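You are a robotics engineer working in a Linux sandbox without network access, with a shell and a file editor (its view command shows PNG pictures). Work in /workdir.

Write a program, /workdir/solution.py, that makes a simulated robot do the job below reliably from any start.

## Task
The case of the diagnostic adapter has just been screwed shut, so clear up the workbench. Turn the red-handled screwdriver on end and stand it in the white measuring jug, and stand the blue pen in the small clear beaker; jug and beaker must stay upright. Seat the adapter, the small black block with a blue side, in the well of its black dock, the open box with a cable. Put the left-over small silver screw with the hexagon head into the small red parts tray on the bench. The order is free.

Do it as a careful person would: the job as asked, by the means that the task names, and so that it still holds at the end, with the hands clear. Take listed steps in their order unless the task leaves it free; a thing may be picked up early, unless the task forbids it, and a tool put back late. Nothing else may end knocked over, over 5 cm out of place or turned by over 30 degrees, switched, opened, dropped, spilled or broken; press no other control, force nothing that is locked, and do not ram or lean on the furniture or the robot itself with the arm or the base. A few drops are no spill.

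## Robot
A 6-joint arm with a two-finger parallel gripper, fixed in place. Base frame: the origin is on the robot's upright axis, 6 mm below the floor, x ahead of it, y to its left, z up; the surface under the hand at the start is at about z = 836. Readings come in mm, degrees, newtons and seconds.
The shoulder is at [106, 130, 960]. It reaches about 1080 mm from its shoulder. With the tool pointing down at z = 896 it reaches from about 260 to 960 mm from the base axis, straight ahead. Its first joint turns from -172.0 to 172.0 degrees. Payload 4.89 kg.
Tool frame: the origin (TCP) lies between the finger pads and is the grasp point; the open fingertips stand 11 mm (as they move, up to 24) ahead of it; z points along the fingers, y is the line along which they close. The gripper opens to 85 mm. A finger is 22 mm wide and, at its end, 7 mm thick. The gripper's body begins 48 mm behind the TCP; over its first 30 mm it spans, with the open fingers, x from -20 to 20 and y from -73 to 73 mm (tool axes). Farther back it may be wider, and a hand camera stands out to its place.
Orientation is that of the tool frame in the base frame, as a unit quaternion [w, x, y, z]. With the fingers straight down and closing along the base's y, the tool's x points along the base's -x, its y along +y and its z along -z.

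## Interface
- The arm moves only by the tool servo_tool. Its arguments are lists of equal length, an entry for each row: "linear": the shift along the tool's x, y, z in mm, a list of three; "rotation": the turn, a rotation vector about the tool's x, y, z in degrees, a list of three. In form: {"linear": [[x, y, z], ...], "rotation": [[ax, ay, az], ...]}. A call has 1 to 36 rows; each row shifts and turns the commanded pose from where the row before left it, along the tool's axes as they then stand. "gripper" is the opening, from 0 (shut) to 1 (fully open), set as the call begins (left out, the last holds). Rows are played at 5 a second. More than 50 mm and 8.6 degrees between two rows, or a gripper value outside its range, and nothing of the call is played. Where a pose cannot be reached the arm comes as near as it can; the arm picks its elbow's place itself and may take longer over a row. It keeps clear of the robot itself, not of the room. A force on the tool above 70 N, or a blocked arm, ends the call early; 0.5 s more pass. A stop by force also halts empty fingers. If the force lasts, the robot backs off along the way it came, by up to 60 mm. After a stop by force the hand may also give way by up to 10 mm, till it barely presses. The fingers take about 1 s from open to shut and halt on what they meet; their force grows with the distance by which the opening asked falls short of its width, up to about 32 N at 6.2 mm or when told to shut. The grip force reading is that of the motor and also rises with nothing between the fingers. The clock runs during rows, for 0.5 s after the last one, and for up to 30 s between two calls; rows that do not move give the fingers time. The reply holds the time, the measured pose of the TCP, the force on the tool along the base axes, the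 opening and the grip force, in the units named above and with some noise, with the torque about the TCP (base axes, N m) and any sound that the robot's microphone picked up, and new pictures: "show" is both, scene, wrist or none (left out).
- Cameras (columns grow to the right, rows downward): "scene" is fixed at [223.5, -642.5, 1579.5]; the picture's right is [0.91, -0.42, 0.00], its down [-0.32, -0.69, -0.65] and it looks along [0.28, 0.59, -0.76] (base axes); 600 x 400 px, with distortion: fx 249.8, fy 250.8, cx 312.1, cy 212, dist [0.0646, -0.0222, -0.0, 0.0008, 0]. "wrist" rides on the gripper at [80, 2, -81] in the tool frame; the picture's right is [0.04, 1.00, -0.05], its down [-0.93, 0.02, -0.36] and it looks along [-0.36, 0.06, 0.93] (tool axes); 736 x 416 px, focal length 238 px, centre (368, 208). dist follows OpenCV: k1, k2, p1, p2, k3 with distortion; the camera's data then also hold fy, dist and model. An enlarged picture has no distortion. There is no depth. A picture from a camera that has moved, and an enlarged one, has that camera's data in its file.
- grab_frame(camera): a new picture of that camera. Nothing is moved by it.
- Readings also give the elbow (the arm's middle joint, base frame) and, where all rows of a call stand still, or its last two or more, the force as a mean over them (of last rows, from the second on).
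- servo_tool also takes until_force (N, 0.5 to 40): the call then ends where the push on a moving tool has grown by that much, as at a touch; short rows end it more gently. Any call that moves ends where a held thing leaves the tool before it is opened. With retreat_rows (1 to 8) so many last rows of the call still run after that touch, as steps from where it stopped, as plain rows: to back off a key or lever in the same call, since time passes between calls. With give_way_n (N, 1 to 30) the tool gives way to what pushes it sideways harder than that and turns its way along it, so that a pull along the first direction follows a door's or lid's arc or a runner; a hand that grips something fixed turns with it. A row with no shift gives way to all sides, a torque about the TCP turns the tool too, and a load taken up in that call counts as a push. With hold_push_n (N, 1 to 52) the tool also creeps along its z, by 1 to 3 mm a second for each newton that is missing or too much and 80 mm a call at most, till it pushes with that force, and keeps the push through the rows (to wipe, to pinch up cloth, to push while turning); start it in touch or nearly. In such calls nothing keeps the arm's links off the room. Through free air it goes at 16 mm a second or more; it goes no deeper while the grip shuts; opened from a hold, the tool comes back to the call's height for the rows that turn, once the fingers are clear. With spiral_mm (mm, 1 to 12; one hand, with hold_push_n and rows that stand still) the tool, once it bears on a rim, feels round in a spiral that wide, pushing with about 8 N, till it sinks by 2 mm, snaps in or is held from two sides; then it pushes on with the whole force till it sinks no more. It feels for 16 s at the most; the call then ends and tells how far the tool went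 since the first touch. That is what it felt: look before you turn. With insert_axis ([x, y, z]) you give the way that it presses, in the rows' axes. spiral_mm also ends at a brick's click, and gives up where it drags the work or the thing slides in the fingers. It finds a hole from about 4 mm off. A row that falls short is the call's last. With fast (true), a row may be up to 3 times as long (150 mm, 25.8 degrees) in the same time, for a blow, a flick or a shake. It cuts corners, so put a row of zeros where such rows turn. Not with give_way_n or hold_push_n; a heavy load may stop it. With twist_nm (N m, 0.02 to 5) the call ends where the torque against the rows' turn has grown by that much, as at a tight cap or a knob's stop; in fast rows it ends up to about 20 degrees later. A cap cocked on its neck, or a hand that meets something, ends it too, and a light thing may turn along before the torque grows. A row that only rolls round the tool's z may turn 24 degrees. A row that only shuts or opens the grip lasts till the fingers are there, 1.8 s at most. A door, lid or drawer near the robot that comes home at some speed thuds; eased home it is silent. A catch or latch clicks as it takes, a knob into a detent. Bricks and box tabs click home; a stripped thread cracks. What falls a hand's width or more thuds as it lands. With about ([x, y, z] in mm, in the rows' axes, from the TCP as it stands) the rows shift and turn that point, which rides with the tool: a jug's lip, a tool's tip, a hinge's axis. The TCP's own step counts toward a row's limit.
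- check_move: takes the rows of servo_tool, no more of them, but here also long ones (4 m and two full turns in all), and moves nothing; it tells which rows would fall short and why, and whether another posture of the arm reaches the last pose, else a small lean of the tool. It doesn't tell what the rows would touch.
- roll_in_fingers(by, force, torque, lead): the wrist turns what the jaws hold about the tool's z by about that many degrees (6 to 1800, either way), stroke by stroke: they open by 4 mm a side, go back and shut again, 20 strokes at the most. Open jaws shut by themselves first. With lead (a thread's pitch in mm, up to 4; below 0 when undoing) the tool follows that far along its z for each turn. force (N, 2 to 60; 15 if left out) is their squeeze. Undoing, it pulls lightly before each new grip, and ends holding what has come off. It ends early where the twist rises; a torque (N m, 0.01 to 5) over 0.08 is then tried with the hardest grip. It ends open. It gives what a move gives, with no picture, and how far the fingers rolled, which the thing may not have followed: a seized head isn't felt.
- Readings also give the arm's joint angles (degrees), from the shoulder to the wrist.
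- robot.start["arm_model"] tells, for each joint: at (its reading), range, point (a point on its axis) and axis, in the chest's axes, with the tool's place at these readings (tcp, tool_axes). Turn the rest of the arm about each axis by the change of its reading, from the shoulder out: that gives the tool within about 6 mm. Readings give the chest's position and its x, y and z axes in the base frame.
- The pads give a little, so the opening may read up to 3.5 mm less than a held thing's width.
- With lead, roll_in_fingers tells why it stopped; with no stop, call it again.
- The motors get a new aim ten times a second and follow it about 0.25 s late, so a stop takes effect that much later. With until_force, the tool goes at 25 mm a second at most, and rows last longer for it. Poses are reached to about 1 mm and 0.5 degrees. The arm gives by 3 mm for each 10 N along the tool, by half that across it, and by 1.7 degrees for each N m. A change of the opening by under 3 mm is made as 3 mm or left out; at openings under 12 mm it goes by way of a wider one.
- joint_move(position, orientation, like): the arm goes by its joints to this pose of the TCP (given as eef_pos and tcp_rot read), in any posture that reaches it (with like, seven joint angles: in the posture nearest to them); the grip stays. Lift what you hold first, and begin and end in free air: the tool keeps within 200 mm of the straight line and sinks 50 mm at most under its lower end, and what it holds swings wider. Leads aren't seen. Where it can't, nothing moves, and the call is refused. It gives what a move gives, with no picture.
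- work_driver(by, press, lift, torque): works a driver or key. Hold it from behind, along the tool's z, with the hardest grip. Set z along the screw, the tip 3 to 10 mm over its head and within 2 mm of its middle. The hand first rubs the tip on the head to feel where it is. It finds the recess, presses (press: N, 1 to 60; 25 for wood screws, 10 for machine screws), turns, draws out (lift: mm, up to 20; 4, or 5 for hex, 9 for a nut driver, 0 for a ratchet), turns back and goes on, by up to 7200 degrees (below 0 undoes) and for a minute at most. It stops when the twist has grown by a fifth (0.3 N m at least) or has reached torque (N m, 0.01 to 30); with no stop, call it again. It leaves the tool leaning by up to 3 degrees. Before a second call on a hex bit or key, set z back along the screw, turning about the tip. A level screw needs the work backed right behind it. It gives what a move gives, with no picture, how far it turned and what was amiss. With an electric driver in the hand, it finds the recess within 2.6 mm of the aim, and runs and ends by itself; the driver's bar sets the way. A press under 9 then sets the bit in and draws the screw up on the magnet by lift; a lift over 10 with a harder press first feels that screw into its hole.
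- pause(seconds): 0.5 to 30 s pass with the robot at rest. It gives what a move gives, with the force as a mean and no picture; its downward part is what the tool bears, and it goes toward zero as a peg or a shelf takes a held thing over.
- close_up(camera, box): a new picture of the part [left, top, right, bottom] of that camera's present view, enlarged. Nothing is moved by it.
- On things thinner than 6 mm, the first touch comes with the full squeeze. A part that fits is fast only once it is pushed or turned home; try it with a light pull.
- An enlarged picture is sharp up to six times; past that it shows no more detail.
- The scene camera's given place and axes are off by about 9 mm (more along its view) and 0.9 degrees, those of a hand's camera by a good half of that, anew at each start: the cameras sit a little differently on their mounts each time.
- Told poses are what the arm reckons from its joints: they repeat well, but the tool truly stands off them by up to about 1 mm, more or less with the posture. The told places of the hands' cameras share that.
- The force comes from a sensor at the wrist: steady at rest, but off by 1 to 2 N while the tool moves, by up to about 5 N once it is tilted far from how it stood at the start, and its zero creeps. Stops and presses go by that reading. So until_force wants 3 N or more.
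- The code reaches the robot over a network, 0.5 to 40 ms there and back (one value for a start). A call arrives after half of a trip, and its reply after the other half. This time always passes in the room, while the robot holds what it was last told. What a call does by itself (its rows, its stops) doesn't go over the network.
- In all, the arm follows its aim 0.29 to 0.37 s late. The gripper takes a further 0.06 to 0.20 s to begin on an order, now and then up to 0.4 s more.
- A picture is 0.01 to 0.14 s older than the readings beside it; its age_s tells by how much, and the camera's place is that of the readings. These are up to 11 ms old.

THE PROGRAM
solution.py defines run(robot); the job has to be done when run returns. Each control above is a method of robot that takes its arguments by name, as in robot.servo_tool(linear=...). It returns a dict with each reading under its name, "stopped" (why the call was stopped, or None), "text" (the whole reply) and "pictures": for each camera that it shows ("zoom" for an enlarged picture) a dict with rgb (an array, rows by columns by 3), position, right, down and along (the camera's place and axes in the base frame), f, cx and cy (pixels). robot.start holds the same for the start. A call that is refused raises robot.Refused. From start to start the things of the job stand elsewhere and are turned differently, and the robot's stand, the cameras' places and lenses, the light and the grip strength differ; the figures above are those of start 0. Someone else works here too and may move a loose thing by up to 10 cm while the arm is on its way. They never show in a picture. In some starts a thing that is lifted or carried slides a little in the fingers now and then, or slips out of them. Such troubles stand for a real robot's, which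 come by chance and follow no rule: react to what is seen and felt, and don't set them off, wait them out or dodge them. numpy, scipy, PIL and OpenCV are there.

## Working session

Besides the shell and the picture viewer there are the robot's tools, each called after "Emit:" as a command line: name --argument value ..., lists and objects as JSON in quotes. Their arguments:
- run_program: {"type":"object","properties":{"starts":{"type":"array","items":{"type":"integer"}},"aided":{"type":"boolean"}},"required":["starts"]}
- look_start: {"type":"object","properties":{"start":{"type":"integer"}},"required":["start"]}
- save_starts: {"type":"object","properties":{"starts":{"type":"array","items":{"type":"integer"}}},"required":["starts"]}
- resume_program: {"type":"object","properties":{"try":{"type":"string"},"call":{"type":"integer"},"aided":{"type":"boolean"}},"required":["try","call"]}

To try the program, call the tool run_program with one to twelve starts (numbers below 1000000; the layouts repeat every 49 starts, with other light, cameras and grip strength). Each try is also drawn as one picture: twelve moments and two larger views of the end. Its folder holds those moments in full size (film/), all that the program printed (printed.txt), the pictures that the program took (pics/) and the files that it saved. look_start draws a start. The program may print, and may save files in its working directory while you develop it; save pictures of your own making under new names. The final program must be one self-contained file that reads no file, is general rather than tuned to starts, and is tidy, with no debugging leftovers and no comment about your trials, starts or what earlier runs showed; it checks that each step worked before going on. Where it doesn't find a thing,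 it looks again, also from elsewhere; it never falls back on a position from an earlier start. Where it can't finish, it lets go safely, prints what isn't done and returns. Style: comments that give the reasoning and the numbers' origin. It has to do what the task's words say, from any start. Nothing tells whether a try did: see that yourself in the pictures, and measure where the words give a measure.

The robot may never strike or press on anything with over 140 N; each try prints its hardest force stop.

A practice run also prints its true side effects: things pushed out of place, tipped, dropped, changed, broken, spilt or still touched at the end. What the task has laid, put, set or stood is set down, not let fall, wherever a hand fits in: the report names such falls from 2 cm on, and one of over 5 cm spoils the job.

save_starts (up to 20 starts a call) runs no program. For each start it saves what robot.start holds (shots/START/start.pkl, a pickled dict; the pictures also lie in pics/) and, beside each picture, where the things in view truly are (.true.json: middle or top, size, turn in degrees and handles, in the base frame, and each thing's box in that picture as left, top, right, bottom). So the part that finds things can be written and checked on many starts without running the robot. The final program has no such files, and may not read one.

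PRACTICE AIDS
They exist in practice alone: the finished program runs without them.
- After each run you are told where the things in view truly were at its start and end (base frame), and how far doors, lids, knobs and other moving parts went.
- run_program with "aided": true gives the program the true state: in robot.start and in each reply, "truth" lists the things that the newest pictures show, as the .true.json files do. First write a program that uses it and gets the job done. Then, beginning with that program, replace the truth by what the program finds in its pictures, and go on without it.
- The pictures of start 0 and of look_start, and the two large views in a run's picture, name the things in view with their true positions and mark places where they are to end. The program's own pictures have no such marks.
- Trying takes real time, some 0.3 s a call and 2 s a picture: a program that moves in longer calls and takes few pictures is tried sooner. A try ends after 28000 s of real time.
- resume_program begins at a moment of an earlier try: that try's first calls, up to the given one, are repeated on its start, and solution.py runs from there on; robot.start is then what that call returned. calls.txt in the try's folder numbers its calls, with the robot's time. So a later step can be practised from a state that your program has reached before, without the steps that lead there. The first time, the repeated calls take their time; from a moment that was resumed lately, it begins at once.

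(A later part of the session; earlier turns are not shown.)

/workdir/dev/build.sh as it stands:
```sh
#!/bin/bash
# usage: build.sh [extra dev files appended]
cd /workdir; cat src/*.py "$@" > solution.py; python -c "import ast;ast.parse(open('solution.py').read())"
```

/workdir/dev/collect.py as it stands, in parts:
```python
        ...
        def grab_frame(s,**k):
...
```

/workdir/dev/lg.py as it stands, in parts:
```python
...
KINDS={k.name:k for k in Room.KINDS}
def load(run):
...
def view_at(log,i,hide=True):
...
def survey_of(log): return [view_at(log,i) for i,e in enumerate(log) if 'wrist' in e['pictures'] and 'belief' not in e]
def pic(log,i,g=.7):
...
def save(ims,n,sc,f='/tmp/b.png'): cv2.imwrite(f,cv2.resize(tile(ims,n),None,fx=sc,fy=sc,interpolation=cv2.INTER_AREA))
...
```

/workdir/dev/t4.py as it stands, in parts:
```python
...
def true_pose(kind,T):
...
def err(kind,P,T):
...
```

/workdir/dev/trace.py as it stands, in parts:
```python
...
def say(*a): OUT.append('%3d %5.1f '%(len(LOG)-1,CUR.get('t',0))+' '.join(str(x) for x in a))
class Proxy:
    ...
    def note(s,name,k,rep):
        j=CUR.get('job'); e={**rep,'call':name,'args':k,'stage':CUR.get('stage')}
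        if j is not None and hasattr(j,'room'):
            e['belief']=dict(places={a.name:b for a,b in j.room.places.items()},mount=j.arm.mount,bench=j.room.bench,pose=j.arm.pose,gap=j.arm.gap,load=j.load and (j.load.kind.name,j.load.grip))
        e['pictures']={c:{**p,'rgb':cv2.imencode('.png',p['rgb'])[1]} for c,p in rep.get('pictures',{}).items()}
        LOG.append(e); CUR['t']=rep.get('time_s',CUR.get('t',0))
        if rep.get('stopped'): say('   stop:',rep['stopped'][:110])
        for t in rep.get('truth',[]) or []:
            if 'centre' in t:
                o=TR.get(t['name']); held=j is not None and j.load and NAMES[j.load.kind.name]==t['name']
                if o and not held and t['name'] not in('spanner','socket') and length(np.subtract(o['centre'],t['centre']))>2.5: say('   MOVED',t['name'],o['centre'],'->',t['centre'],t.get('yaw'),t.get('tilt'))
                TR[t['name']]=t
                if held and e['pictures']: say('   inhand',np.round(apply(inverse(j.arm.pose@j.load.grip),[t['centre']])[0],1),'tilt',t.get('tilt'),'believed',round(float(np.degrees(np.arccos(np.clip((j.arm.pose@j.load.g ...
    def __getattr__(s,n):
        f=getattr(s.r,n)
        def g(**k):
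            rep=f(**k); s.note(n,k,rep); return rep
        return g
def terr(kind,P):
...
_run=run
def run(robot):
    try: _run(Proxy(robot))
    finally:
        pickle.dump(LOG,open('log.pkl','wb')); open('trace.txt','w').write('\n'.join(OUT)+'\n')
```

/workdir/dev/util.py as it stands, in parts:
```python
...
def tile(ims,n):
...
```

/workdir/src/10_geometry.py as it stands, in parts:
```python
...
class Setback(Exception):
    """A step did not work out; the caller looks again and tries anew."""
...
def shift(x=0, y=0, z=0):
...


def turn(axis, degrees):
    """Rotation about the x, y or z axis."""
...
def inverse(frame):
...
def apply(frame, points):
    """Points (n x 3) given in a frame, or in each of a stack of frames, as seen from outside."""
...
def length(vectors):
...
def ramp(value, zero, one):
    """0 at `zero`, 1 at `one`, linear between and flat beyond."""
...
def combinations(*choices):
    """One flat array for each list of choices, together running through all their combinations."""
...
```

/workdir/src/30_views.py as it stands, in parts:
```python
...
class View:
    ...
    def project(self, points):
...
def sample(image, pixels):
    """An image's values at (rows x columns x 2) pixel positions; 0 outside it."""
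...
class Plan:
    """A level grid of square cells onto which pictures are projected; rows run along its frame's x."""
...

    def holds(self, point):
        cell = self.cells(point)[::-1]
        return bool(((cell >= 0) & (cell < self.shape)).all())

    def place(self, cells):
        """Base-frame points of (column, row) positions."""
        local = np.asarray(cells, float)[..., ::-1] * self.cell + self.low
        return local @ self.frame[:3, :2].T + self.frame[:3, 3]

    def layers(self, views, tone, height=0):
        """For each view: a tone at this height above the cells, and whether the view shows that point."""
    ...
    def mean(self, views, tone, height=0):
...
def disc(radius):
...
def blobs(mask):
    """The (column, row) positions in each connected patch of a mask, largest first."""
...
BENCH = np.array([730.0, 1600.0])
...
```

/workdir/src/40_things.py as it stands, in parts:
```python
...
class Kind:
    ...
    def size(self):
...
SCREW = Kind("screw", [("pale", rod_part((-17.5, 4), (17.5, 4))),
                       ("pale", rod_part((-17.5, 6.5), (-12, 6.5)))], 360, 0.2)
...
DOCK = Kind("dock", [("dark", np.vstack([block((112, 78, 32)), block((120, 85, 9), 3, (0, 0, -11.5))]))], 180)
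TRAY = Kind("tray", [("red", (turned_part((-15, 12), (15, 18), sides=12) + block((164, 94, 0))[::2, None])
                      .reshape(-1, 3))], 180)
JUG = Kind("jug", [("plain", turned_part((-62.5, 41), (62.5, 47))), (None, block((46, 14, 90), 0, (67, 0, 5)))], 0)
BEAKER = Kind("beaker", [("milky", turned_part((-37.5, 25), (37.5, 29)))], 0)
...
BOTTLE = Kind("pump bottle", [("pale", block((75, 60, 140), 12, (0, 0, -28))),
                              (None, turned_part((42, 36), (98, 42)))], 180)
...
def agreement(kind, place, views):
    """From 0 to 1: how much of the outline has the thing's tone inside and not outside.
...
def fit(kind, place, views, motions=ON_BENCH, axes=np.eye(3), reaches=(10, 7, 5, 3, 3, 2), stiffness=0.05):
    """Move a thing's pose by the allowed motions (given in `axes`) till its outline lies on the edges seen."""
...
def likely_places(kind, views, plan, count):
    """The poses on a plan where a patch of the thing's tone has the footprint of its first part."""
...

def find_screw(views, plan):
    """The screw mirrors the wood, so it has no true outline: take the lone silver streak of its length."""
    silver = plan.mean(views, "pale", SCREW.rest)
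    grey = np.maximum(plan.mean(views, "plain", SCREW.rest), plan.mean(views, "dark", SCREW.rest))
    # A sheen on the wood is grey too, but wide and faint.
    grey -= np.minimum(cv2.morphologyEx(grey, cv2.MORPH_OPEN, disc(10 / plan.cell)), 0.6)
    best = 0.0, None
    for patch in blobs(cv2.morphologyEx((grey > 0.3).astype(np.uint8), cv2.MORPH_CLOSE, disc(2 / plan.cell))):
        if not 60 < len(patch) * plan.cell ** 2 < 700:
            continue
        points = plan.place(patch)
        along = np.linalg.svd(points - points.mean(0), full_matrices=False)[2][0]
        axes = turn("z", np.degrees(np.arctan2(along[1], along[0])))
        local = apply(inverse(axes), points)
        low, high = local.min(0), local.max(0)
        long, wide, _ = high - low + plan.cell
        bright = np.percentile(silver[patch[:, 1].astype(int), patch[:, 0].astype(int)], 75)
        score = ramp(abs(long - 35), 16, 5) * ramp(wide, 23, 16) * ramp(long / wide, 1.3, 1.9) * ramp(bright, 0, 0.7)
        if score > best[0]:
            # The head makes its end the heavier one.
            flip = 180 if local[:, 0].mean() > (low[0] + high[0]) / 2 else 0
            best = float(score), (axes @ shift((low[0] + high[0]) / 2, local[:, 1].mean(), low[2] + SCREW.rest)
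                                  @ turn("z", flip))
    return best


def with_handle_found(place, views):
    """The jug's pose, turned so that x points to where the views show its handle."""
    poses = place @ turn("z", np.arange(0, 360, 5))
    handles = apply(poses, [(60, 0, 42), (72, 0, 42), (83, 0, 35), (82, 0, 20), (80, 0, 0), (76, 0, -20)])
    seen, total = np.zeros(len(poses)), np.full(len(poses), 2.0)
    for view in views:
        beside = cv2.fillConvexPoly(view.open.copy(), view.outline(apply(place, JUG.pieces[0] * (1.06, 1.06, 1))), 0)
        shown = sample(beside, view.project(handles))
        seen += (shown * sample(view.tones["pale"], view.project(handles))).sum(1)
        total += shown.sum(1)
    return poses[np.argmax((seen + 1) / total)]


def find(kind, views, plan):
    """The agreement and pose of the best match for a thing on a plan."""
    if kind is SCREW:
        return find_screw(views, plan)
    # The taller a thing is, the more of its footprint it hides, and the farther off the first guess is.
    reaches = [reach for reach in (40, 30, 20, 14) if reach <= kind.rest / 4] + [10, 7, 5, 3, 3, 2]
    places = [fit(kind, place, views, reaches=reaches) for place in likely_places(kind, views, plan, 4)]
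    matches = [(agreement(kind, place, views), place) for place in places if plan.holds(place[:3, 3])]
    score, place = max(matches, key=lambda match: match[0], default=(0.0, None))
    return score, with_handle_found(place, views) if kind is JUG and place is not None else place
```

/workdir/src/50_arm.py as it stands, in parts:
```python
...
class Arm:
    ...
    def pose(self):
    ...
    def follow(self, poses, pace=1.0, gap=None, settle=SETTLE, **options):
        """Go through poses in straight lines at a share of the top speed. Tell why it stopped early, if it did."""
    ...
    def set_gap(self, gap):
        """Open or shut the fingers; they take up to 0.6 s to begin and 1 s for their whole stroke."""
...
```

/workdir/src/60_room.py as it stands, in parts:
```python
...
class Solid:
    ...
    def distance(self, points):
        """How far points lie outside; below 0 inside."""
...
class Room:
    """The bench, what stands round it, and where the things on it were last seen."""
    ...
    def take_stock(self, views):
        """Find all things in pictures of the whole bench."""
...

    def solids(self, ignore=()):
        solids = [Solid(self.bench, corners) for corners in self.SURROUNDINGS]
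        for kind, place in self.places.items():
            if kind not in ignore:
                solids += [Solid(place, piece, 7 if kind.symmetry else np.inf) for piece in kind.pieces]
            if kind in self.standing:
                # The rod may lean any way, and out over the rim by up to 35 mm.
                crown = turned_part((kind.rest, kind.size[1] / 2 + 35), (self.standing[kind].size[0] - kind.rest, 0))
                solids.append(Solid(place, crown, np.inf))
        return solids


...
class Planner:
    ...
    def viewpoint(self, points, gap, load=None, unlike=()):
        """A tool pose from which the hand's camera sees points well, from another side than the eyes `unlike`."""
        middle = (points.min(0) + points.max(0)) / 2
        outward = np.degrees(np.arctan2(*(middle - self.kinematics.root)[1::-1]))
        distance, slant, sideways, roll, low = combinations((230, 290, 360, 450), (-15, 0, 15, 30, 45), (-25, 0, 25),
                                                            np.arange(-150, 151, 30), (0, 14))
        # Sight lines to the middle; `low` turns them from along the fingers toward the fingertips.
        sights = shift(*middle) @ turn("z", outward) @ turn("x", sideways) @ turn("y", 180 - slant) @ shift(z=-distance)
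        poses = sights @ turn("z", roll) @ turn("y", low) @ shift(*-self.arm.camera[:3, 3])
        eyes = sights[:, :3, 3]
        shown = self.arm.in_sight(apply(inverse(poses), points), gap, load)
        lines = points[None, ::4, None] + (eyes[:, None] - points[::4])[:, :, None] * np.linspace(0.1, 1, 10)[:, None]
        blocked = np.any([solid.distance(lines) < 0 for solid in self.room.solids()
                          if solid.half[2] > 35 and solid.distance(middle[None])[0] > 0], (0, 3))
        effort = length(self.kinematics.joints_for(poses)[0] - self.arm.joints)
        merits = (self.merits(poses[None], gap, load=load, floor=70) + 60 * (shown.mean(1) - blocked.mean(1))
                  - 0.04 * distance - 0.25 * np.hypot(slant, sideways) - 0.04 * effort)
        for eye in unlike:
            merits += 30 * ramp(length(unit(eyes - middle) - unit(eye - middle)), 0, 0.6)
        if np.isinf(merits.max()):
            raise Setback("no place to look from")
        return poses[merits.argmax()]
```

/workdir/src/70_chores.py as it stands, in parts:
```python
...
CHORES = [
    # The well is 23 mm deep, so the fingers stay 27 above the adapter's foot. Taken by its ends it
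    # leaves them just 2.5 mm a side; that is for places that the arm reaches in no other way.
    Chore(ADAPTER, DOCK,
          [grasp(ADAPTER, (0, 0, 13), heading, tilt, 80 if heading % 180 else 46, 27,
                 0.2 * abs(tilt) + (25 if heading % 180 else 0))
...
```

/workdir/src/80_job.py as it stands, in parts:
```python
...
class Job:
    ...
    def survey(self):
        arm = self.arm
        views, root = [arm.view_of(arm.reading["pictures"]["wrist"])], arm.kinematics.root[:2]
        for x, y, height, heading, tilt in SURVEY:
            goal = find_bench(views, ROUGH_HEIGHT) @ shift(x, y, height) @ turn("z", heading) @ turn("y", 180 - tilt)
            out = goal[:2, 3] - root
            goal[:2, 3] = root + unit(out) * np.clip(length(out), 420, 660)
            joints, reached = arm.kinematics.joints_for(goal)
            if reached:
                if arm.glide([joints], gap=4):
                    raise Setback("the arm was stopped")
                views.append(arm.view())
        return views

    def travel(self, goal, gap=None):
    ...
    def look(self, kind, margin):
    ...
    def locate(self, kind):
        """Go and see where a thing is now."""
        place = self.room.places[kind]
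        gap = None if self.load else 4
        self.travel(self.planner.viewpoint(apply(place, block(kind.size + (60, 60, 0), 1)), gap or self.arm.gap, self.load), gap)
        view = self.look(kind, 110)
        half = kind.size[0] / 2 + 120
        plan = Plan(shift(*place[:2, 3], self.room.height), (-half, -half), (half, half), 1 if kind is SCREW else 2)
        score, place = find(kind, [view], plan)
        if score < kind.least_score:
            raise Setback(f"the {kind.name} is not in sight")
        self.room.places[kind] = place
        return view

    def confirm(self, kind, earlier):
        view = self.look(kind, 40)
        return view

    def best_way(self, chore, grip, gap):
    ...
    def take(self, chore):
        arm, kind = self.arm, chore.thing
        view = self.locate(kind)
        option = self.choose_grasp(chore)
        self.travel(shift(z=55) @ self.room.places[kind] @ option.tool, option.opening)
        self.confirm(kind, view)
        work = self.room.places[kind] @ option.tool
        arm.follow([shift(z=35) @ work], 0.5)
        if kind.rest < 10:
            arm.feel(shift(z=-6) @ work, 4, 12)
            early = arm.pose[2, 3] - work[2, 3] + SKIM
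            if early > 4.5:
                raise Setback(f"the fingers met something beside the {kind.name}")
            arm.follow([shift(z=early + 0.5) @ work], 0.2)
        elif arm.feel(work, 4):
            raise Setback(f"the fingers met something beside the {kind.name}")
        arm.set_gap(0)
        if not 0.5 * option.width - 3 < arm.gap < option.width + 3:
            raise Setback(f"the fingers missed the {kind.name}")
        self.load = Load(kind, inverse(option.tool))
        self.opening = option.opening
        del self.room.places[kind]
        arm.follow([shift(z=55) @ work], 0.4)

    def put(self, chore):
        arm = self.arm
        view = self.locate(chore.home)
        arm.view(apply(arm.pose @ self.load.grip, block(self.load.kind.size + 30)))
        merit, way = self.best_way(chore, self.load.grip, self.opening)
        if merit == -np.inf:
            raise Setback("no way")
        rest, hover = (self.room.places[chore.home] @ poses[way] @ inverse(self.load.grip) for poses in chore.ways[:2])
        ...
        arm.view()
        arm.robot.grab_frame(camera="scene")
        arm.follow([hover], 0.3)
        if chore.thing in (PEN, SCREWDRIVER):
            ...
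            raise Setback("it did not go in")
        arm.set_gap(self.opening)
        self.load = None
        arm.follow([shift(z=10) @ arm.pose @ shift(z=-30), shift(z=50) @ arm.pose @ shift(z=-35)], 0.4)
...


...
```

View /tmp/b.png

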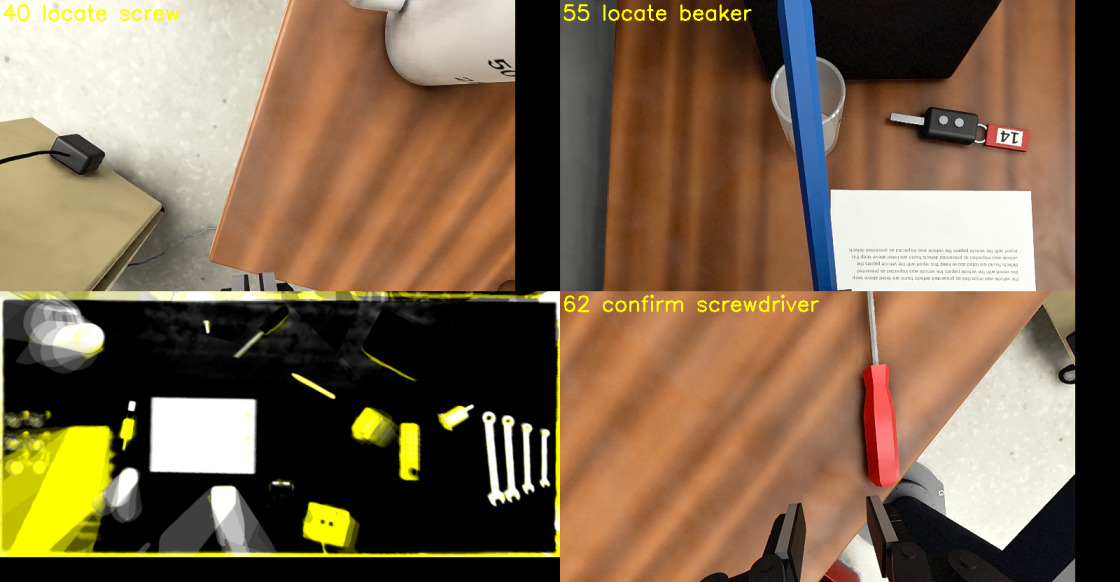

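```bash
cd /workdir; python - <<'E'
s=open('src/40_things.py').read()
a=s.index('def find_screw'); b=s.index('def with_handle_found')
s=s[:a]+'''def screw_matches(views, plan):
    """The screw mirrors what is round it, so it has no true outline: rate each lone silver streak by its size."""
    silver = plan.mean(views, "pale", SCREW.rest)
    grey = np.maximum(plan.mean(views, "plain", SCREW.rest), plan.mean(views, "dark", SCREW.rest))
    shown = plan.layers(views, "pale", SCREW.rest)[1].any(0)
    # A sheen on the wood is grey too, but wide and faint.
    grey -= np.minimum(cv2.morphologyEx(grey, cv2.MORPH_OPEN, disc(10 / plan.cell)), 0.6)
    alone = cv2.blur((shown & (grey < 0.3)).astype(np.float32), (round(50 / plan.cell),) * 2)
    for patch in blobs(cv2.morphologyEx((grey > 0.3).astype(np.uint8), cv2.MORPH_CLOSE, disc(2 / plan.cell))):
        if not 60 < len(patch) * plan.cell ** 2 < 700:
            continue
        points, cells = plan.place(patch), tuple(patch.T[::-1].astype(int))
        along = np.linalg.svd(points - points.mean(0), full_matrices=False)[2][0]
        axes = turn("z", np.degrees(np.arctan2(along[1], along[0])))
        local = apply(inverse(axes), points)
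        low, high = local.min(0), local.max(0)
        long, wide, _ = high - low + plan.cell
        score = (ramp(abs(long - 36), 16, 4) * ramp(wide, 24, 17) * ramp(long / wide, 1.3, 1.9)
                 * ramp(np.percentile(silver[cells], 75), 0, 0.7) * ramp(alone[cells].mean(), 0.2, 0.75))
        # The head makes its end the heavier one.
        flip = 180 if local[:, 0].mean() > (low[0] + high[0]) / 2 else 0
        yield float(score), axes @ shift((low[0] + high[0]) / 2, local[:, 1].mean(), low[2] + SCREW.rest) @ turn("z", flip)


'''+s[b:]
a=s.index('def find(kind')
s=s[:a]+'''def find(kind, views, plan, possible, guesses=()):
    """The pose of the best match for a thing on a plan among those that are `possible`, or None."""
    if kind is SCREW:
        matches = screw_matches(views, plan)
    else:
        # The taller a thing is, the more of the bench it hides, and the farther off the first guess is.
        reaches = [reach for reach in (40, 30, 20, 14) if reach <= kind.rest / 4] + [10, 7, 5, 3, 3, 2]
        places = [fit(kind, place, views, reaches=reaches) for place in [*guesses, *likely_places(kind, views, plan, 4)]]
        matches = [(agreement(kind, place, views), place) for place in places]
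    score, place = max([match for match in matches if possible(kind, match[1])], key=lambda match: match[0],
                       default=(0.0, None))
    return score, with_handle_found(place, views) if kind is JUG and place is not None else place


'''
open('src/40_things.py','w').write(s)
s=open('src/30_views.py').read()
a=s.index('    def holds'); b=s.index('    def place(self')
s=s[:a]+s[b:]
open('src/30_views.py','w').write(s)
s=open('src/60_room.py').read()
s=s.replace("find(kind, views, plan)","find(kind, views, plan, self.possible)")
s=s.replace('''    def solids(self, ignore=()):''','''    def possible(self, kind, place):
        """Whether a thing can be there: on the bench, and not inside another."""
        middle = place[None, :3, 3]
        return (apply(inverse(self.bench), middle)[0, 0] > -10
                and all(solid.distance(middle)[0] > 0 for solid in self.solids([kind])))

    def solids(self, ignore=()):''')
s=s.replace('''        distance, slant, sideways, roll, low = combinations((230, 290, 360, 450), (-15, 0, 15, 30, 45), (-25, 0, 25),
                                                            np.arange(-150, 151, 30), (0, 14))
        # Sight lines to the middle; `low` turns them from along the fingers toward the fingertips.
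''','''        distance, slant, sideways, roll, low, past = combinations(
            (230, 290, 360, 450), (-15, 0, 15, 30, 45), (-25, 0, 25), np.arange(-150, 151, 30), (2, 15),
            (-28, 28) if load else (0,))
        # Sight lines to the middle. From along the fingers, `low` turns them toward the fingertips
        # and `past` to the side of the load.
''')
s=s.replace('''@ turn("y", low) @ shift''','''@ turn("x", past) @ turn("y", low) @ shift''')
open('src/60_room.py','w').write(s)
s=open('src/80_job.py').read()
s=s.replace("find(kind, [view], plan)","find(kind, [view], plan, self.room.possible, [place])")
s=s.replace('''        view = self.look(kind, 40)
        return view
''','''        view, place = self.look(kind, 40), self.room.places[kind]
        if kind is SCREW:
            plan = Plan(shift(*place[:2, 3], self.room.height), (-50, -50), (50, 50), 0.5)
            score, seen = find(kind, [view], plan, self.room.possible)
        else:
            seen = fit(kind, place, [view], reaches=(6, 4, 3, 2), stiffness=1)
            score = agreement(kind, seen, [view])
        say('  confirm',kind.name,'%.2f'%score,terr(kind,seen))
        if kind in (JUG, BEAKER, TRAY, DOCK):
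            return
        if score < kind.least_score or length((seen - place)[:3, 3]) > 5:
            raise Setback(f"the {kind.name} has moved")
        self.room.places[kind] = seen if kind is SCREW else fit(kind, seen, [view, earlier], reaches=(3, 2))
''')
s=s.replace('''        view = self.locate(kind)
        option''','''        self.home_view = self.locate(chore.home)
        view = self.locate(kind)
        option''')
s=s.replace('''        view = self.locate(chore.home)
        arm.view(apply''','''        view = self.home_view
        arm.view(apply''')
s=s.replace('''        arm.robot.grab_frame(camera="scene")
''','')
s=s.replace('''        arm.set_gap(self.opening)
''','''        arm.view()
        arm.set_gap(self.opening)
''')
a=s.index('def run(robot)')
s=s[:a]+'''def run(robot):
    job = Job(robot)
    for chore in CHORES:
        for _ in range(3):
            try:
                job.take(chore)
                job.put(chore)
                break
            except Setback as trouble:
                job.arm.set_gap(job.arm.gap + 15)
                if job.load:
                    job.room.places[chore.thing] = shift(*(job.arm.pose @ job.load.grip)[:2, 3], job.room.height + chore.thing.rest)
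                job.load = None
                job.arm.follow([shift(z=60) @ job.arm.pose], 0.4)
                job.arm.view()
                if chore.thing not in job.room.places:
                    break
'''
open('src/80_job.py','w').write(s)
s=open('dev/trace.py').read()
a=s.index("                if held and e['pictures']"); b=s.index('    def __getattr__')
s=s[:a]+'''                if held:
                    w,x,y,z=rep.get('tcp_rot',j.arm.reading['tcp_rot']); P=pose(Rotation.from_quat([x,y,z,w]).as_matrix(),rep.get('eef_pos',j.arm.reading['eef_pos']))@j.load.grip
                    d=np.r_[apply(inverse(P),[t['centre']])[0],t.get('tilt',0)-np.degrees(np.arccos(np.clip(P[2,2],-1,1)))]
                    if abs(d-CUR.get('d',0)).max()>2.5: say('   INHAND off',np.round(d,1),'gap',rep.get('finger_gap')); CUR['d']=d
        if j is not None and not getattr(j,'load',None): CUR['d']=0
'''+s[b:]
s=s.replace("if rep.get('stopped'): say('   stop:',rep['stopped'][:110])","if rep.get('stopped') and 'as much as was asked' not in rep['stopped']: say('   STOP:',rep['stopped'][:150])")
open('dev/trace.py','w').write(s)
E
dev/build.sh dev/trace.py
```

```text
(no output)
```

Emit:
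run_program --starts '[2,3,4,5,6,7]' --aided true

```text
start 2: the program ran to its end; ended at 193 s after 108 calls; force stops 0; side effects: sanitiser tipped; sanitiser was pushed out of place; picture: runs/009_start2/film.png
truly, at the start (base frame, mm): screwdriver middle [516.0, -204.0, 845.0], turned 51.0 degrees; measuring jug middle [268.0, -434.0, 895.0], turned -27.0 degrees; pen middle [567.0, -247.0, 837.0], turned 51.0 degrees; beaker middle [660.0, -860.0, 870.0], turned 129.0 degrees; diagnostic adapter middle [697.0, -139.0, 858.0], turned -42.0 degrees; adapter dock well top [923.0, -156.0, 842.0], turned 135.0 degrees; adapter dock middle [923.0, -156.0, 849.0], turned 135.0 degrees; eight millimetre bolt middle [321.0, -269.0, 839.0], turned 126.0 degrees; parts tray middle [787.0, -19.0, 848.0], turned 57.0 degrees; computer power key middle [311.0, -709.0, 992.0], slid to -0.0 (shut 0.0, open 4.0); sanitiser pump middle [724.0, -583.0, 1017.0], slid to -0.0 (shut 0.0, open 13.0)
truly, at the end (base frame, mm): screwdriver middle [294.0, -438.0, 926.0], turned -153.0 degrees; measuring jug middle [266.0, -436.0, 895.0], turned -27.0 degrees; pen middle [651.0, -862.0, 899.0], turned 40.0 degrees; beaker middle [663.0, -852.0, 870.0], turned 126.0 degrees; diagnostic adapter middle [924.0, -156.0, 868.0], turned 135.0 degrees; adapter dock well top [923.0, -156.0, 842.0], turned 135.0 degrees; adapter dock middle [923.0, -156.0, 849.0], turned 135.0 degrees; parts tray middle [787.0, -19.0, 848.0], turned 57.0 degrees; computer power key middle [311.0, -709.0, 992.0], slid to -0.0 (shut 0.0, open 4.0)
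truly, parts that move: computer power key slides from 0 (shut) to 4 (open) mm: -0 at the start, -0 to -0 on the way, -0 at the end; sanitiser pump slides from 0 (shut) to 13 (open) mm: -0 at the start, -0 to -0 on the way, -0 at the end; remote power key slides from 0 (shut) to 4 (open) mm: -0 at the start, -0 to -0 on the way, -0 at the end; workbench right drawer slides from 0 (shut) to 440 (open) mm: 0 at the start, 0 to 0 on the way, 0 at the end; workbench right door turns from 0 (shut) to 105 (open) degrees: 0 at the start, 0 to 0 on the way, 0 at the end

start 3: the program ran to its end; ended at 199 s after 111 calls; force stops 0; side effects: none; picture: runs/009_start3/film.png
truly, at the start (base frame, mm): screwdriver middle [623.0, -208.0, 835.0], turned 49.0 degrees; measuring jug middle [336.0, -352.0, 886.0], turned 70.0 degrees; pen middle [681.0, -187.0, 828.0], turned -125.0 degrees; beaker middle [628.0, -729.0, 861.0], turned -162.0 degrees; diagnostic adapter middle [891.0, -332.0, 848.0], turned -73.0 degrees; adapter dock well top [1034.0, -259.0, 833.0], turned -134.0 degrees; adapter dock middle [1034.0, -259.0, 839.0], turned -134.0 degrees; eight millimetre bolt middle [598.0, -37.0, 830.0], turned -77.0 degrees; parts tray middle [816.0, 40.0, 838.0], turned -125.0 degrees
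truly, at the end (base frame, mm): screwdriver middle [349.0, -325.0, 917.0], turned -132.0 degrees; measuring jug middle [334.0, -354.0, 886.0], turned 70.0 degrees; pen middle [626.0, -744.0, 889.0], turned 85.0 degrees; beaker middle [628.0, -729.0, 861.0], turned -162.0 degrees; diagnostic adapter middle [1035.0, -261.0, 858.0], turned -134.0 degrees; adapter dock well top [1034.0, -259.0, 833.0], turned -134.0 degrees; adapter dock middle [1034.0, -259.0, 839.0], turned -134.0 degrees; eight millimetre bolt middle [598.0, -37.0, 830.0], turned -77.0 degrees; parts tray middle [816.0, 40.0, 838.0], turned -125.0 degrees
truly, parts that move: computer power key slides from 0 (shut) to 4 (open) mm: -0 at the start, -0 to -0 on the way, -0 at the end; sanitiser pump slides from 0 (shut) to 13 (open) mm: -0 at the start, -0 to -0 on the way, -0 at the end; remote power key slides from 0 (shut) to 4 (open) mm: -0 at the start, -0 to -0 on the way, -0 at the end; workbench left drawer slides from 0 (shut) to 440 (open) mm: 0 at the start, 0 to 0 on the way, 0 at the end; workbench drawer lock turns from 0 (shut) to 90 (open) degrees: 90 at the start, 90 to 90 on the way, 90 at the end; workbench right drawer slides from 0 (shut) to 440 (open) mm: 0 at the start, 0 to 0 on the way, 0 at the end

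start 4: the program ran to its end; ended at 202 s after 112 calls; force stops 0; side effects: none; picture: runs/009_start4/film.png
truly, at the start (base frame, mm): screwdriver middle [602.0, -110.0, 834.0], turned -78.0 degrees; measuring jug middle [324.0, -287.0, 885.0], turned 63.0 degrees; pen middle [517.0, -239.0, 827.0], turned 64.0 degrees; beaker middle [606.0, -641.0, 860.0], turned 42.0 degrees; diagnostic adapter middle [874.0, -312.0, 847.0], turned 46.0 degrees; adapter dock well top [799.0, -24.0, 831.0], turned 36.0 degrees; adapter dock middle [799.0, -24.0, 838.0], turned 36.0 degrees; eight millimetre bolt middle [430.0, -120.0, 828.0], turned 163.0 degrees; parts tray middle [735.0, 150.0, 837.0], turned -130.0 degrees
truly, at the end (base frame, mm): screwdriver middle [593.0, -168.0, 834.0], turned -82.0 degrees; measuring jug middle [324.0, -287.0, 885.0], turned 63.0 degrees; pen middle [613.0, -655.0, 888.0], turned 117.0 degrees; beaker middle [606.0, -641.0, 860.0], turned 42.0 degrees; diagnostic adapter middle [800.0, -25.0, 857.0], turned -143.0 degrees; adapter dock middle [799.0, -24.0, 838.0], turned 36.0 degrees; eight millimetre bolt middle [430.0, -120.0, 828.0], turned 163.0 degrees; parts tray middle [735.0, 150.0, 837.0], turned -130.0 degrees; report sheet middle [561.0, -432.0, 822.0], its own corners [[382.0, -461.0, 822.0], [528.0, -611.0, 823.0], [741.0, -404.0, 823.0], [594.0, -253.0, 822.0]], 100% lying open; sanitiser pump middle [716.0, -501.0, 1007.0], slid to -0.0 (shut 0.0, open 13.0); rubber stamp middle [827.0, -408.0, 861.0], turned -103.0 degrees; sanitiser bottle middle [724.0, -509.0, 900.0], turned -135.0 degrees
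truly, parts that move: computer power key slides from 0 (shut) to 4 (open) mm: -0 at the start, -0 to -0 on the way, -0 at the end; sanitiser pump slides from 0 (shut) to 13 (open) mm: -0 at the start, -0 to -0 on the way, -0 at the end; remote power key slides from 0 (shut) to 4 (open) mm: -0 at the start, -0 to -0 on the way, -0 at the end

start 5: the program ran to its end; ended at 232 s after 124 calls; force stops 0; side effects: none; picture: runs/009_start5/film.png
truly, at the start (base frame, mm): screwdriver middle [588.0, -130.0, 837.0], turned -84.0 degrees; measuring jug middle [411.0, -312.0, 887.0], turned 64.0 degrees; pen middle [745.0, -47.0, 829.0], turned 26.0 degrees; beaker middle [866.0, -476.0, 862.0], turned 21.0 degrees; diagnostic adapter middle [986.0, -169.0, 850.0], turned -36.0 degrees; adapter dock well top [985.0, 52.0, 834.0], turned 142.0 degrees; adapter dock middle [985.0, 52.0, 841.0], turned 142.0 degrees; eight millimetre bolt middle [417.0, -82.0, 831.0], turned -85.0 degrees; parts tray middle [538.0, 394.0, 840.0], turned 21.0 degrees
truly, at the end (base frame, mm): screwdriver middle [425.0, -286.0, 918.0], turned -129.0 degrees; measuring jug middle [409.0, -315.0, 887.0], turned 64.0 degrees; pen middle [744.0, -46.0, 829.0], turned 25.0 degrees; beaker middle [866.0, -476.0, 862.0], turned 21.0 degrees; diagnostic adapter middle [985.0, 53.0, 860.0], turned -38.0 degrees; adapter dock well top [985.0, 52.0, 834.0], turned 142.0 degrees; adapter dock middle [985.0, 52.0, 841.0], turned 142.0 degrees; eight millimetre bolt middle [537.0, 395.0, 835.0], turned 125.0 degrees; parts tray middle [538.0, 394.0, 840.0], turned 21.0 degrees
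truly, parts that move: computer power key slides from 0 (shut) to 4 (open) mm: -0 at the start, -0 to -0 on the way, -0 at the end; sanitiser pump slides from 0 (shut) to 13 (open) mm: -0 at the start, -0 to -0 on the way, -0 at the end; remote power key slides from 0 (shut) to 4 (open) mm: -0 at the start, -0 to -0 on the way, -0 at the end; workbench drawer lock turns from 0 (shut) to 90 (open) degrees: 90 at the start, 90 to 90 on the way, 90 at the end; workbench right drawer slides from 0 (shut) to 440 (open) mm: 0 at the start, 0 to 0 on the way, 0 at the end; workbench left drawer slides from 0 (shut) to 440 (open) mm: 0 at the start, 0 to 0 on the way, 0 at the end

start 6: the program ran to its end; ended at 235 s after 127 calls; force stops 0; side effects: none; picture: runs/009_start6/film.png
truly, at the start (base frame, mm): screwdriver middle [630.0, -210.0, 850.0], turned -130.0 degrees; measuring jug middle [421.0, -347.0, 901.0], turned -128.0 degrees; pen middle [757.0, -20.0, 843.0], turned -80.0 degrees; beaker middle [597.0, -782.0, 876.0], turned -137.0 degrees; diagnostic adapter middle [826.0, -266.0, 863.0], turned -166.0 degrees; adapter dock well top [1031.0, -255.0, 848.0], turned 0.0 degrees; adapter dock middle [1031.0, -255.0, 854.0], turned 0.0 degrees; eight millimetre bolt middle [580.0, -194.0, 845.0], turned 48.0 degrees; parts tray middle [851.0, 203.0, 853.0], turned -150.0 degrees; sanitiser pump middle [722.0, -535.0, 1023.0], slid to -0.0 (shut 0.0, open 13.0)
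truly, at the end (base frame, mm): screwdriver middle [415.0, -353.0, 932.0], turned -126.0 degrees; measuring jug middle [421.0, -347.0, 901.0], turned -128.0 degrees; pen middle [763.0, -53.0, 843.0], turned -91.0 degrees; beaker middle [597.0, -782.0, 876.0], turned -137.0 degrees; diagnostic adapter middle [1032.0, -256.0, 873.0], turned 178.0 degrees; adapter dock middle [1031.0, -255.0, 854.0], turned 0.0 degrees; parts tray middle [851.0, 203.0, 853.0], turned -150.0 degrees; sanitiser pump middle [722.0, -535.0, 1023.0], slid to -0.0 (shut 0.0, open 13.0)
truly, parts that move: sanitiser pump slides from 0 (shut) to 13 (open) mm: -0 at the start, -0 to -0 on the way, -0 at the end; computer power key slides from 0 (shut) to 4 (open) mm: -0 at the start, -0 to -0 on the way, -0 at the end; remote power key slides from 0 (shut) to 4 (open) mm: -0 at the start, -0 to -0 on the way, -0 at the end

start 7: the program ran to its end; ended at 217 s after 110 calls; force stops 0; side effects: none; picture: runs/009_start7/film.png
truly, at the start (base frame, mm): screwdriver middle [353.0, 174.0, 851.0], turned 104.0 degrees; measuring jug middle [384.0, -262.0, 902.0], turned 82.0 degrees; pen middle [516.0, 157.0, 844.0], turned 48.0 degrees; beaker middle [882.0, -444.0, 877.0], turned -159.0 degrees; diagnostic adapter middle [748.0, 151.0, 864.0], turned -124.0 degrees; adapter dock well top [630.0, 292.0, 849.0], turned -26.0 degrees; adapter dock middle [630.0, 292.0, 855.0], turned -26.0 degrees; eight millimetre bolt middle [328.0, -52.0, 845.0], turned 53.0 degrees; parts tray middle [364.0, 457.0, 854.0], turned 78.0 degrees
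truly, at the end (base frame, mm): screwdriver middle [394.0, -234.0, 933.0], turned -135.0 degrees; measuring jug middle [383.0, -263.0, 902.0], turned 82.0 degrees; pen middle [891.0, -431.0, 906.0], turned -141.0 degrees; beaker middle [882.0, -444.0, 877.0], turned -159.0 degrees; diagnostic adapter middle [630.0, 293.0, 874.0], turned 154.0 degrees; adapter dock middle [630.0, 292.0, 855.0], turned -26.0 degrees; eight millimetre bolt middle [367.0, 458.0, 849.0], turned -27.0 degrees; parts tray middle [364.0, 457.0, 854.0], turned 78.0 degrees
truly, parts that move: computer power key slides from 0 (shut) to 4 (open) mm: -0 at the start, -0 to -0 on the way, -0 at the end; sanitiser pump slides from 0 (shut) to 13 (open) mm: -0 at the start, -0 to -0 on the way, -0 at the end; remote power key slides from 0 (shut) to 4 (open) mm: -0 at the start, -0 to -0 on the way, -0 at the end; workbench left drawer slides from 0 (shut) to 440 (open) mm: 0 at the start, 0 to 0 on the way, 0 at the end; workbench right drawer slides from 0 (shut) to 440 (open) mm: 0 at the start, 0 to 0 on the way, 0 at the end; workbench drawer lock turns from 0 (shut) to 90 (open) degrees: 90 at the start, 90 to 90 on the way, 90 at the end; workbench right door turns from 0 (shut) to 105 (open) degrees: 0 at the start, 0 to 0 on the way, 0 at the end; workbench left door turns from 0 (shut) to 105 (open) degrees: 0 at the start, 0 to 0 on the way, 0 at the end
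```

```bash
cd /workdir; cat > dev/tr.sh <<'E'
#!/bin/bash
for r in "$@"; do echo "== $r"; grep -E 'SETBACK|MOVED|INHAND|STOP|LAY|SEARCH' $r/trace.txt | cut -c1-170; done
E
chmod +x dev/tr.sh; dev/tr.sh runs/009*; head -12 runs/009_start2/trace.txt | cut -c17- | tr '\n' ';'; grep -h 'screw ' runs/009_start[2346]/trace.txt | grep -E 'find|confirm' | cut -c1-4,12- | tr '\n' ';'
```

```text
== runs/009_start2
 50  92.0    INHAND off [2.8 0.6 0.1 0.8] gap 12.5
 63 113.5    MOVED sanitiser pump [724.0, -583.0, 1017.0] -> [559.0, -728.0, 870.0] None None
 63 113.5    MOVED sanitiser bottle [732.0, -591.0, 910.0] -> [648.0, -667.0, 870.0] 23.0 90
 76 136.2    INHAND off [ 0.5  0.6  7.  -7.2] gap 8.8
 80 142.1    MOVED beaker [660.0, -860.0, 870.0] -> [662.0, -854.0, 870.0] 126.0 0
 83 145.8    INHAND off [  7.4  -1.9  -2.3 -21.1] gap 22.9
105 188.0    INHAND off [ 7.6 -1.9  0.9 -6.1] gap 38.0
105 188.0    MOVED measuring jug [268.0, -434.0, 895.0] -> [266.0, -436.0, 895.0] -27.0 0
== runs/009_start3
 44  82.7   SETBACK the screw has moved
 53  93.2   SETBACK the screw has moved
 62 103.7   SETBACK the screw has moved
 86 146.2    INHAND off [  3.4   1.3  -9.1 -10.9] gap 23.4
108 193.5    INHAND off [ 7.1 -0.2  0.7 -6.2] gap 37.4
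108 193.5    MOVED measuring jug [336.0, -352.0, 886.0] -> [334.0, -354.0, 886.0] 70.0 0
== runs/009_start4
 42  79.5   SETBACK the screw is not in sight
 49  92.8   SETBACK the screw is not in sight
 56 106.2   SETBACK the screw is not in sight
 80 147.1    INHAND off [  4.9   0.5  -4.7 -10. ] gap 22.8
 95 177.0    STOP: stopped in row 4: the held thing left the tool; the commanded pose is now the measured one
 95 177.0    INHAND off [ -41.1   36.4 -112.9   -4.6] gap 0.0
 95 177.0   SETBACK the arm was stopped on its way: stopped in row 4: the held thing left the tool; the commanded pose is now the measured one
102 188.1   SETBACK the screwdriver is not in sight
109 198.6   SETBACK the screwdriver is not in sight
== runs/009_start5
 45  84.4    MOVED eight millimetre bolt [417.0, -82.0, 831.0] -> [468.0, -117.0, 831.0] -81.0 0
 49  91.8   SETBACK the fingers missed the screw
 89 163.6    STOP: stopped in row 5: the held thing left the tool; the commanded pose is now the measured one
 89 163.6    INHAND off [ -1.1   0.2 -55.2  -0.4] gap 0.0
 91 168.4    INHAND off [315.3  58.4 -82.  -51.8] gap 0.0
 92 172.7    INHAND off [ 203.  -432.3   77.5  -70.1] gap 0.0
 95 174.1    INHAND off [ 203.7 -431.2   80.8  -70. ] gap 0.0
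 96 178.8    INHAND off [ 113.1 -431.6   94.   -70.1] gap 0.0
 97 180.7    INHAND off [ 107.2 -431.8   93.1  -69.6] gap 0.0
121 226.4    INHAND off [ 6.8  0.5 -0.6 -6. ] gap 38.1
121 226.4    MOVED measuring jug [411.0, -312.0, 887.0] -> [409.0, -315.0, 887.0] 64.0 0
== runs/009_start6
 50  94.2    INHAND off [ 3.2 -0.6  0.5  0.7] gap 12.4
 77 142.7    STOP: stopped in row 5: the held thing left the tool; the commanded pose is now the measured one
 77 142.7    INHAND off [-49.4 -32.3 -79.1 -10.2] gap 0.0
 77 142.7   SETBACK the arm was stopped on its way: stopped in row 5: the held thing left the tool; the commanded pose is now the measured one
 92 167.9    STOP: stopped in row 5: the held thing left the tool; the commanded pose is now the measured one
 92 167.9    INHAND off [ -9.8  -6.5 -53.3  89.8] gap 0.0
 94 173.3    INHAND off [  92.5 -453.9   92.7   43.4] gap 0.0
 95 178.1    INHAND off [ 420.2 -113.4  664.4   20.2] gap 0.0
 98 179.5    INHAND off [ 414.9 -106.4  669.9   19.7] gap 0.0
 99 184.1    INHAND off [ 323.9 -106.6  685.2   19.7] gap 0.0
100 185.8    INHAND off [ 321.9 -114.7  682.2   20.2] gap 0.0
124 229.9    INHAND off [ 2.5  2.4 -5.3 -6. ] gap 38.4
== runs/009_start7
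 85 164.4    INHAND off [-0.2 -5.2 -0.2  0.5] gap 23.5
 86 166.5    MOVED pen [895.0, -438.0, 910.0] -> [891.0, -431.0, 906.0] -141.0 83
107 211.2    INHAND off [ 5.6  1.8 -2.1 -5.8] gap 37.7
 computer 0.74 (-0.4,1.5|0); pump bottle 0.40 (237.1,150.6|73); jug 0.82 (-1.4,-3.4|1); beaker 0.74 (2.8,-1.6); tray 0.80 (-0.7,-3.3|-0); remote control 0.79 @1024,-129; dock 0.88 (-2.3,-1.2|0); adapter 0.86 (-0.5,1.3|-0); stamp 0.69 (-1.0,-2.6); screwdriver 0.97 (-0.2,-1.0|0); pen 0.99 (-0.0,-0.7|0); screw 0.96 (-0.6,-0.3|-3); 16  find screw 0.96 (-0.6,-0.3|-3); 42  find screw 1.00 (-2.8,0.3|-0); 44  find screw 1.00 (-2.9,-0.1|1); 44  confirm screw 1.00 (-2.9,-0.1|1); 16  find screw 1.00 (-2.2,1.9|-3); 42  find screw 1.00 (-1.6,1.7|-3); 44  find screw 0.00 (-2.2,1.6|174); 44  confirm screw 0.00 (-2.2,1.6|174); 51  find screw 1.00 (-1.8,0.9|-2); 53  find screw 0.00 (-1.7,1.9|174); 53  confirm screw 0.00 (-1.7,1.9|174); 60  find screw 1.00 (-1.7,0.9|-2); 62  find screw 0.00 (-2.0,2.0|174); 62  confirm screw 0.00 (-2.0,2.0|174); 16  find screw 0.77 (61.0,236.5|76); 42  find screw 0.00 (109.5,152.0|44); 49  find screw 0.08 (123.3,178.1|-97); 56  find screw 0.01 (123.3,179.7|-98); 16  find screw 1.00 (-3.3,2.1|-1); 42  find screw 1.00 (-2.8,-0.2|3); 44  find screw 1.00 (-3.0,0.9|-1); 44  confirm screw 1.00 (-3.0,0.9|-1);
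```

```bash
cd /workdir; cat > dev/t5.py <<'E'
import sys; sys.path.insert(0,'dev')
from lg import *
g3=lambda a:np.dstack([(255*np.clip(a,0,1)).astype(np.uint8)]*3)
log=load('runs/009_start2'); views=survey_of(log); ims=[]
for v in views[4:6]: ims+=[v.rgb[:,:,::-1],g3(v.tones['pale'])]
log=load('runs/009_start3'); v=view_at(log,44); ims+=[pic(log,44),g3(np.maximum(v.tones['plain'],v.tones['dark']))]
log=load('runs/009_start4'); views=survey_of(log)
for v in views[1],views[8]: ims+=[v.rgb[:,:,::-1],g3(np.maximum(v.tones['plain'],v.tones['dark']))]
ims+=[pic(log,42),pic(log,102)]
save(ims,4,.5)
E
python dev/t5.py
```

```text
(no output)
```

View /tmp/b.png

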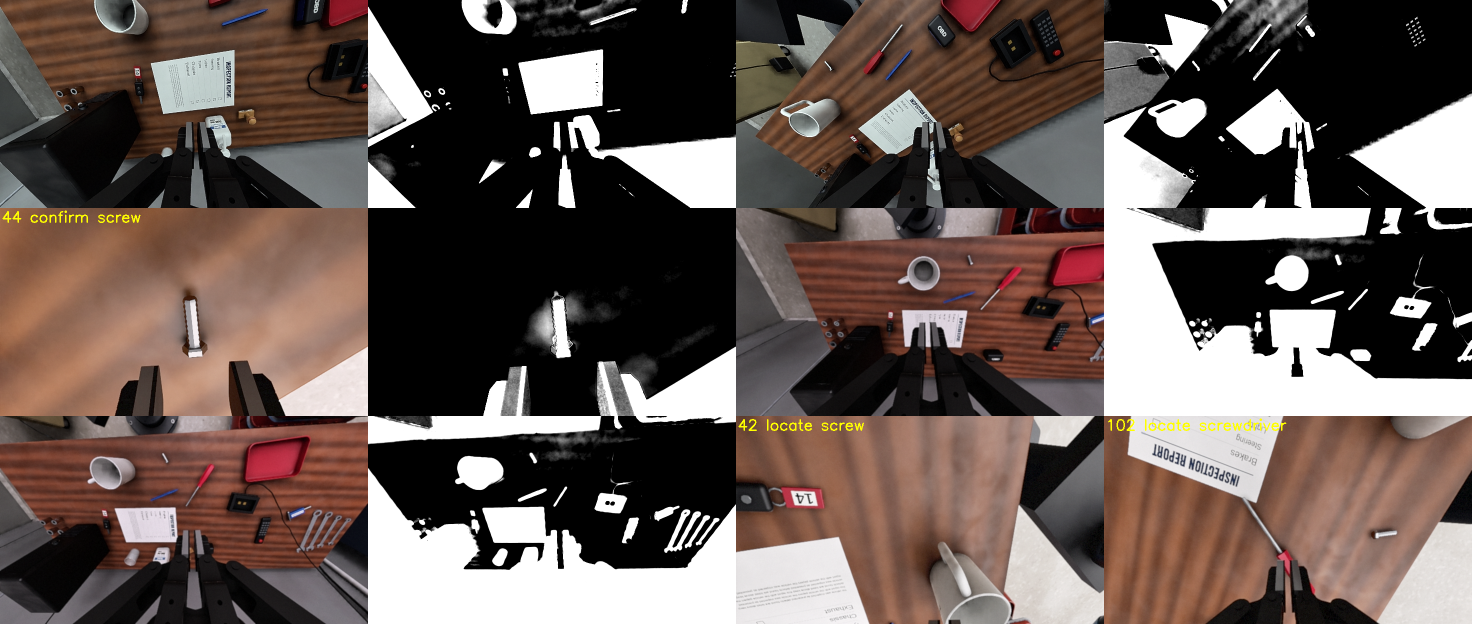

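```bash
cd /workdir; cat > dev/t5.py <<'E'
import sys; sys.path.insert(0,'dev')
from lg import *
g3=lambda a:np.dstack([(255*np.clip(a,0,1)).astype(np.uint8)]*3)
log=load('runs/009_start2'); views=survey_of(log); b=log[20]['belief']; plan=Plan(b['bench'],(-30,0),BENCH,2); T=log[16]['T']
for P in likely_places(BOTTLE,views,plan,6):
    Q=fit(BOTTLE,P,views,reaches=[20,14,10,7,5,3,3,2]); print(err(BOTTLE,P,T),err(BOTTLE,Q,T),'%.2f'%agreement(BOTTLE,Q,views),end='; ')
print(agreement(BOTTLE,true_pose(BOTTLE,T)@shift(z=20),views))
ims=[g3(np.min([plan.mean(views,'pale',h) for h in(21,70,119)],0))]
w=[plan.layers(views,'wood',h) for h in(21,70,119)]; ims.append(g3(1-np.max([(a*s).max(0) for a,s in w],0)))
log=load('runs/009_start4'); views=survey_of(log); room=Room(log[20]['belief']['bench']); room.KINDS=room.KINDS[:-1]; room.take_stock(views); plan=Plan(room.bench,(-30,0),BENCH,2)
print([('%.2f'%s,err(SCREW,P,log[16]['T'])) for s,P in screw_matches(views,plan) if s>0])
ims.append(g3(np.maximum(plan.mean(views,'plain',6),plan.mean(views,'dark',6))))
crops=[]
for r in sorted(glob.glob('runs/00[89]*')):
    log=load(r)
    for i,e in enumerate(log):
        if e['pictures'] and e['stage'] in('locate screw','confirm screw') and e['call']=='close_up' and i<48:
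            v=view_at(log,i); t=e['T']['eight millimetre bolt']; p=Plan(shift(*t['centre'])@turn('z',t['yaw']),(-31,-19),(31,19),1/3)
            c=sample(v.rgb,v.project(p.points))[:,:,::-1]
            if c.any(): crops.append(c)
ims.append(tile(crops[:14],7))
save(ims,2,.8)
E
python dev/t5.py
```

```text
233,138|60 237,151|73 0.42; 233,138|-30 227,147|-28 0.43; -2,-9|0 -2,-0|-3 0.86; -2,-9|-90 -2,-1|68 0.58; -615,170|0 -623,190|1 0.39; -615,170|-90 -619,190|1 0.38; 247,174|-75 237,151|73 0.42; 247,174|15 252,147|22 0.41; -960,63|-15 -989,70|-4 0.79; -960,63|75 -978,64|62 0.72; -885,-589|-90 -909,-595|88 0.27; -885,-589|0 -918,-586|3 0.30; 0.8287442922592163
[('0.74', '0,0|0'), ('0.18', '-46,399|-37'), ('0.38', '-20,689|130'), ('0.36', '-104,-396|-121'), ('0.46', '62,236|85'), ('0.00', '-377,324|-36'), ('0.05', '-155,-109|-62'), ('0.26', '-123,107|80')]
```

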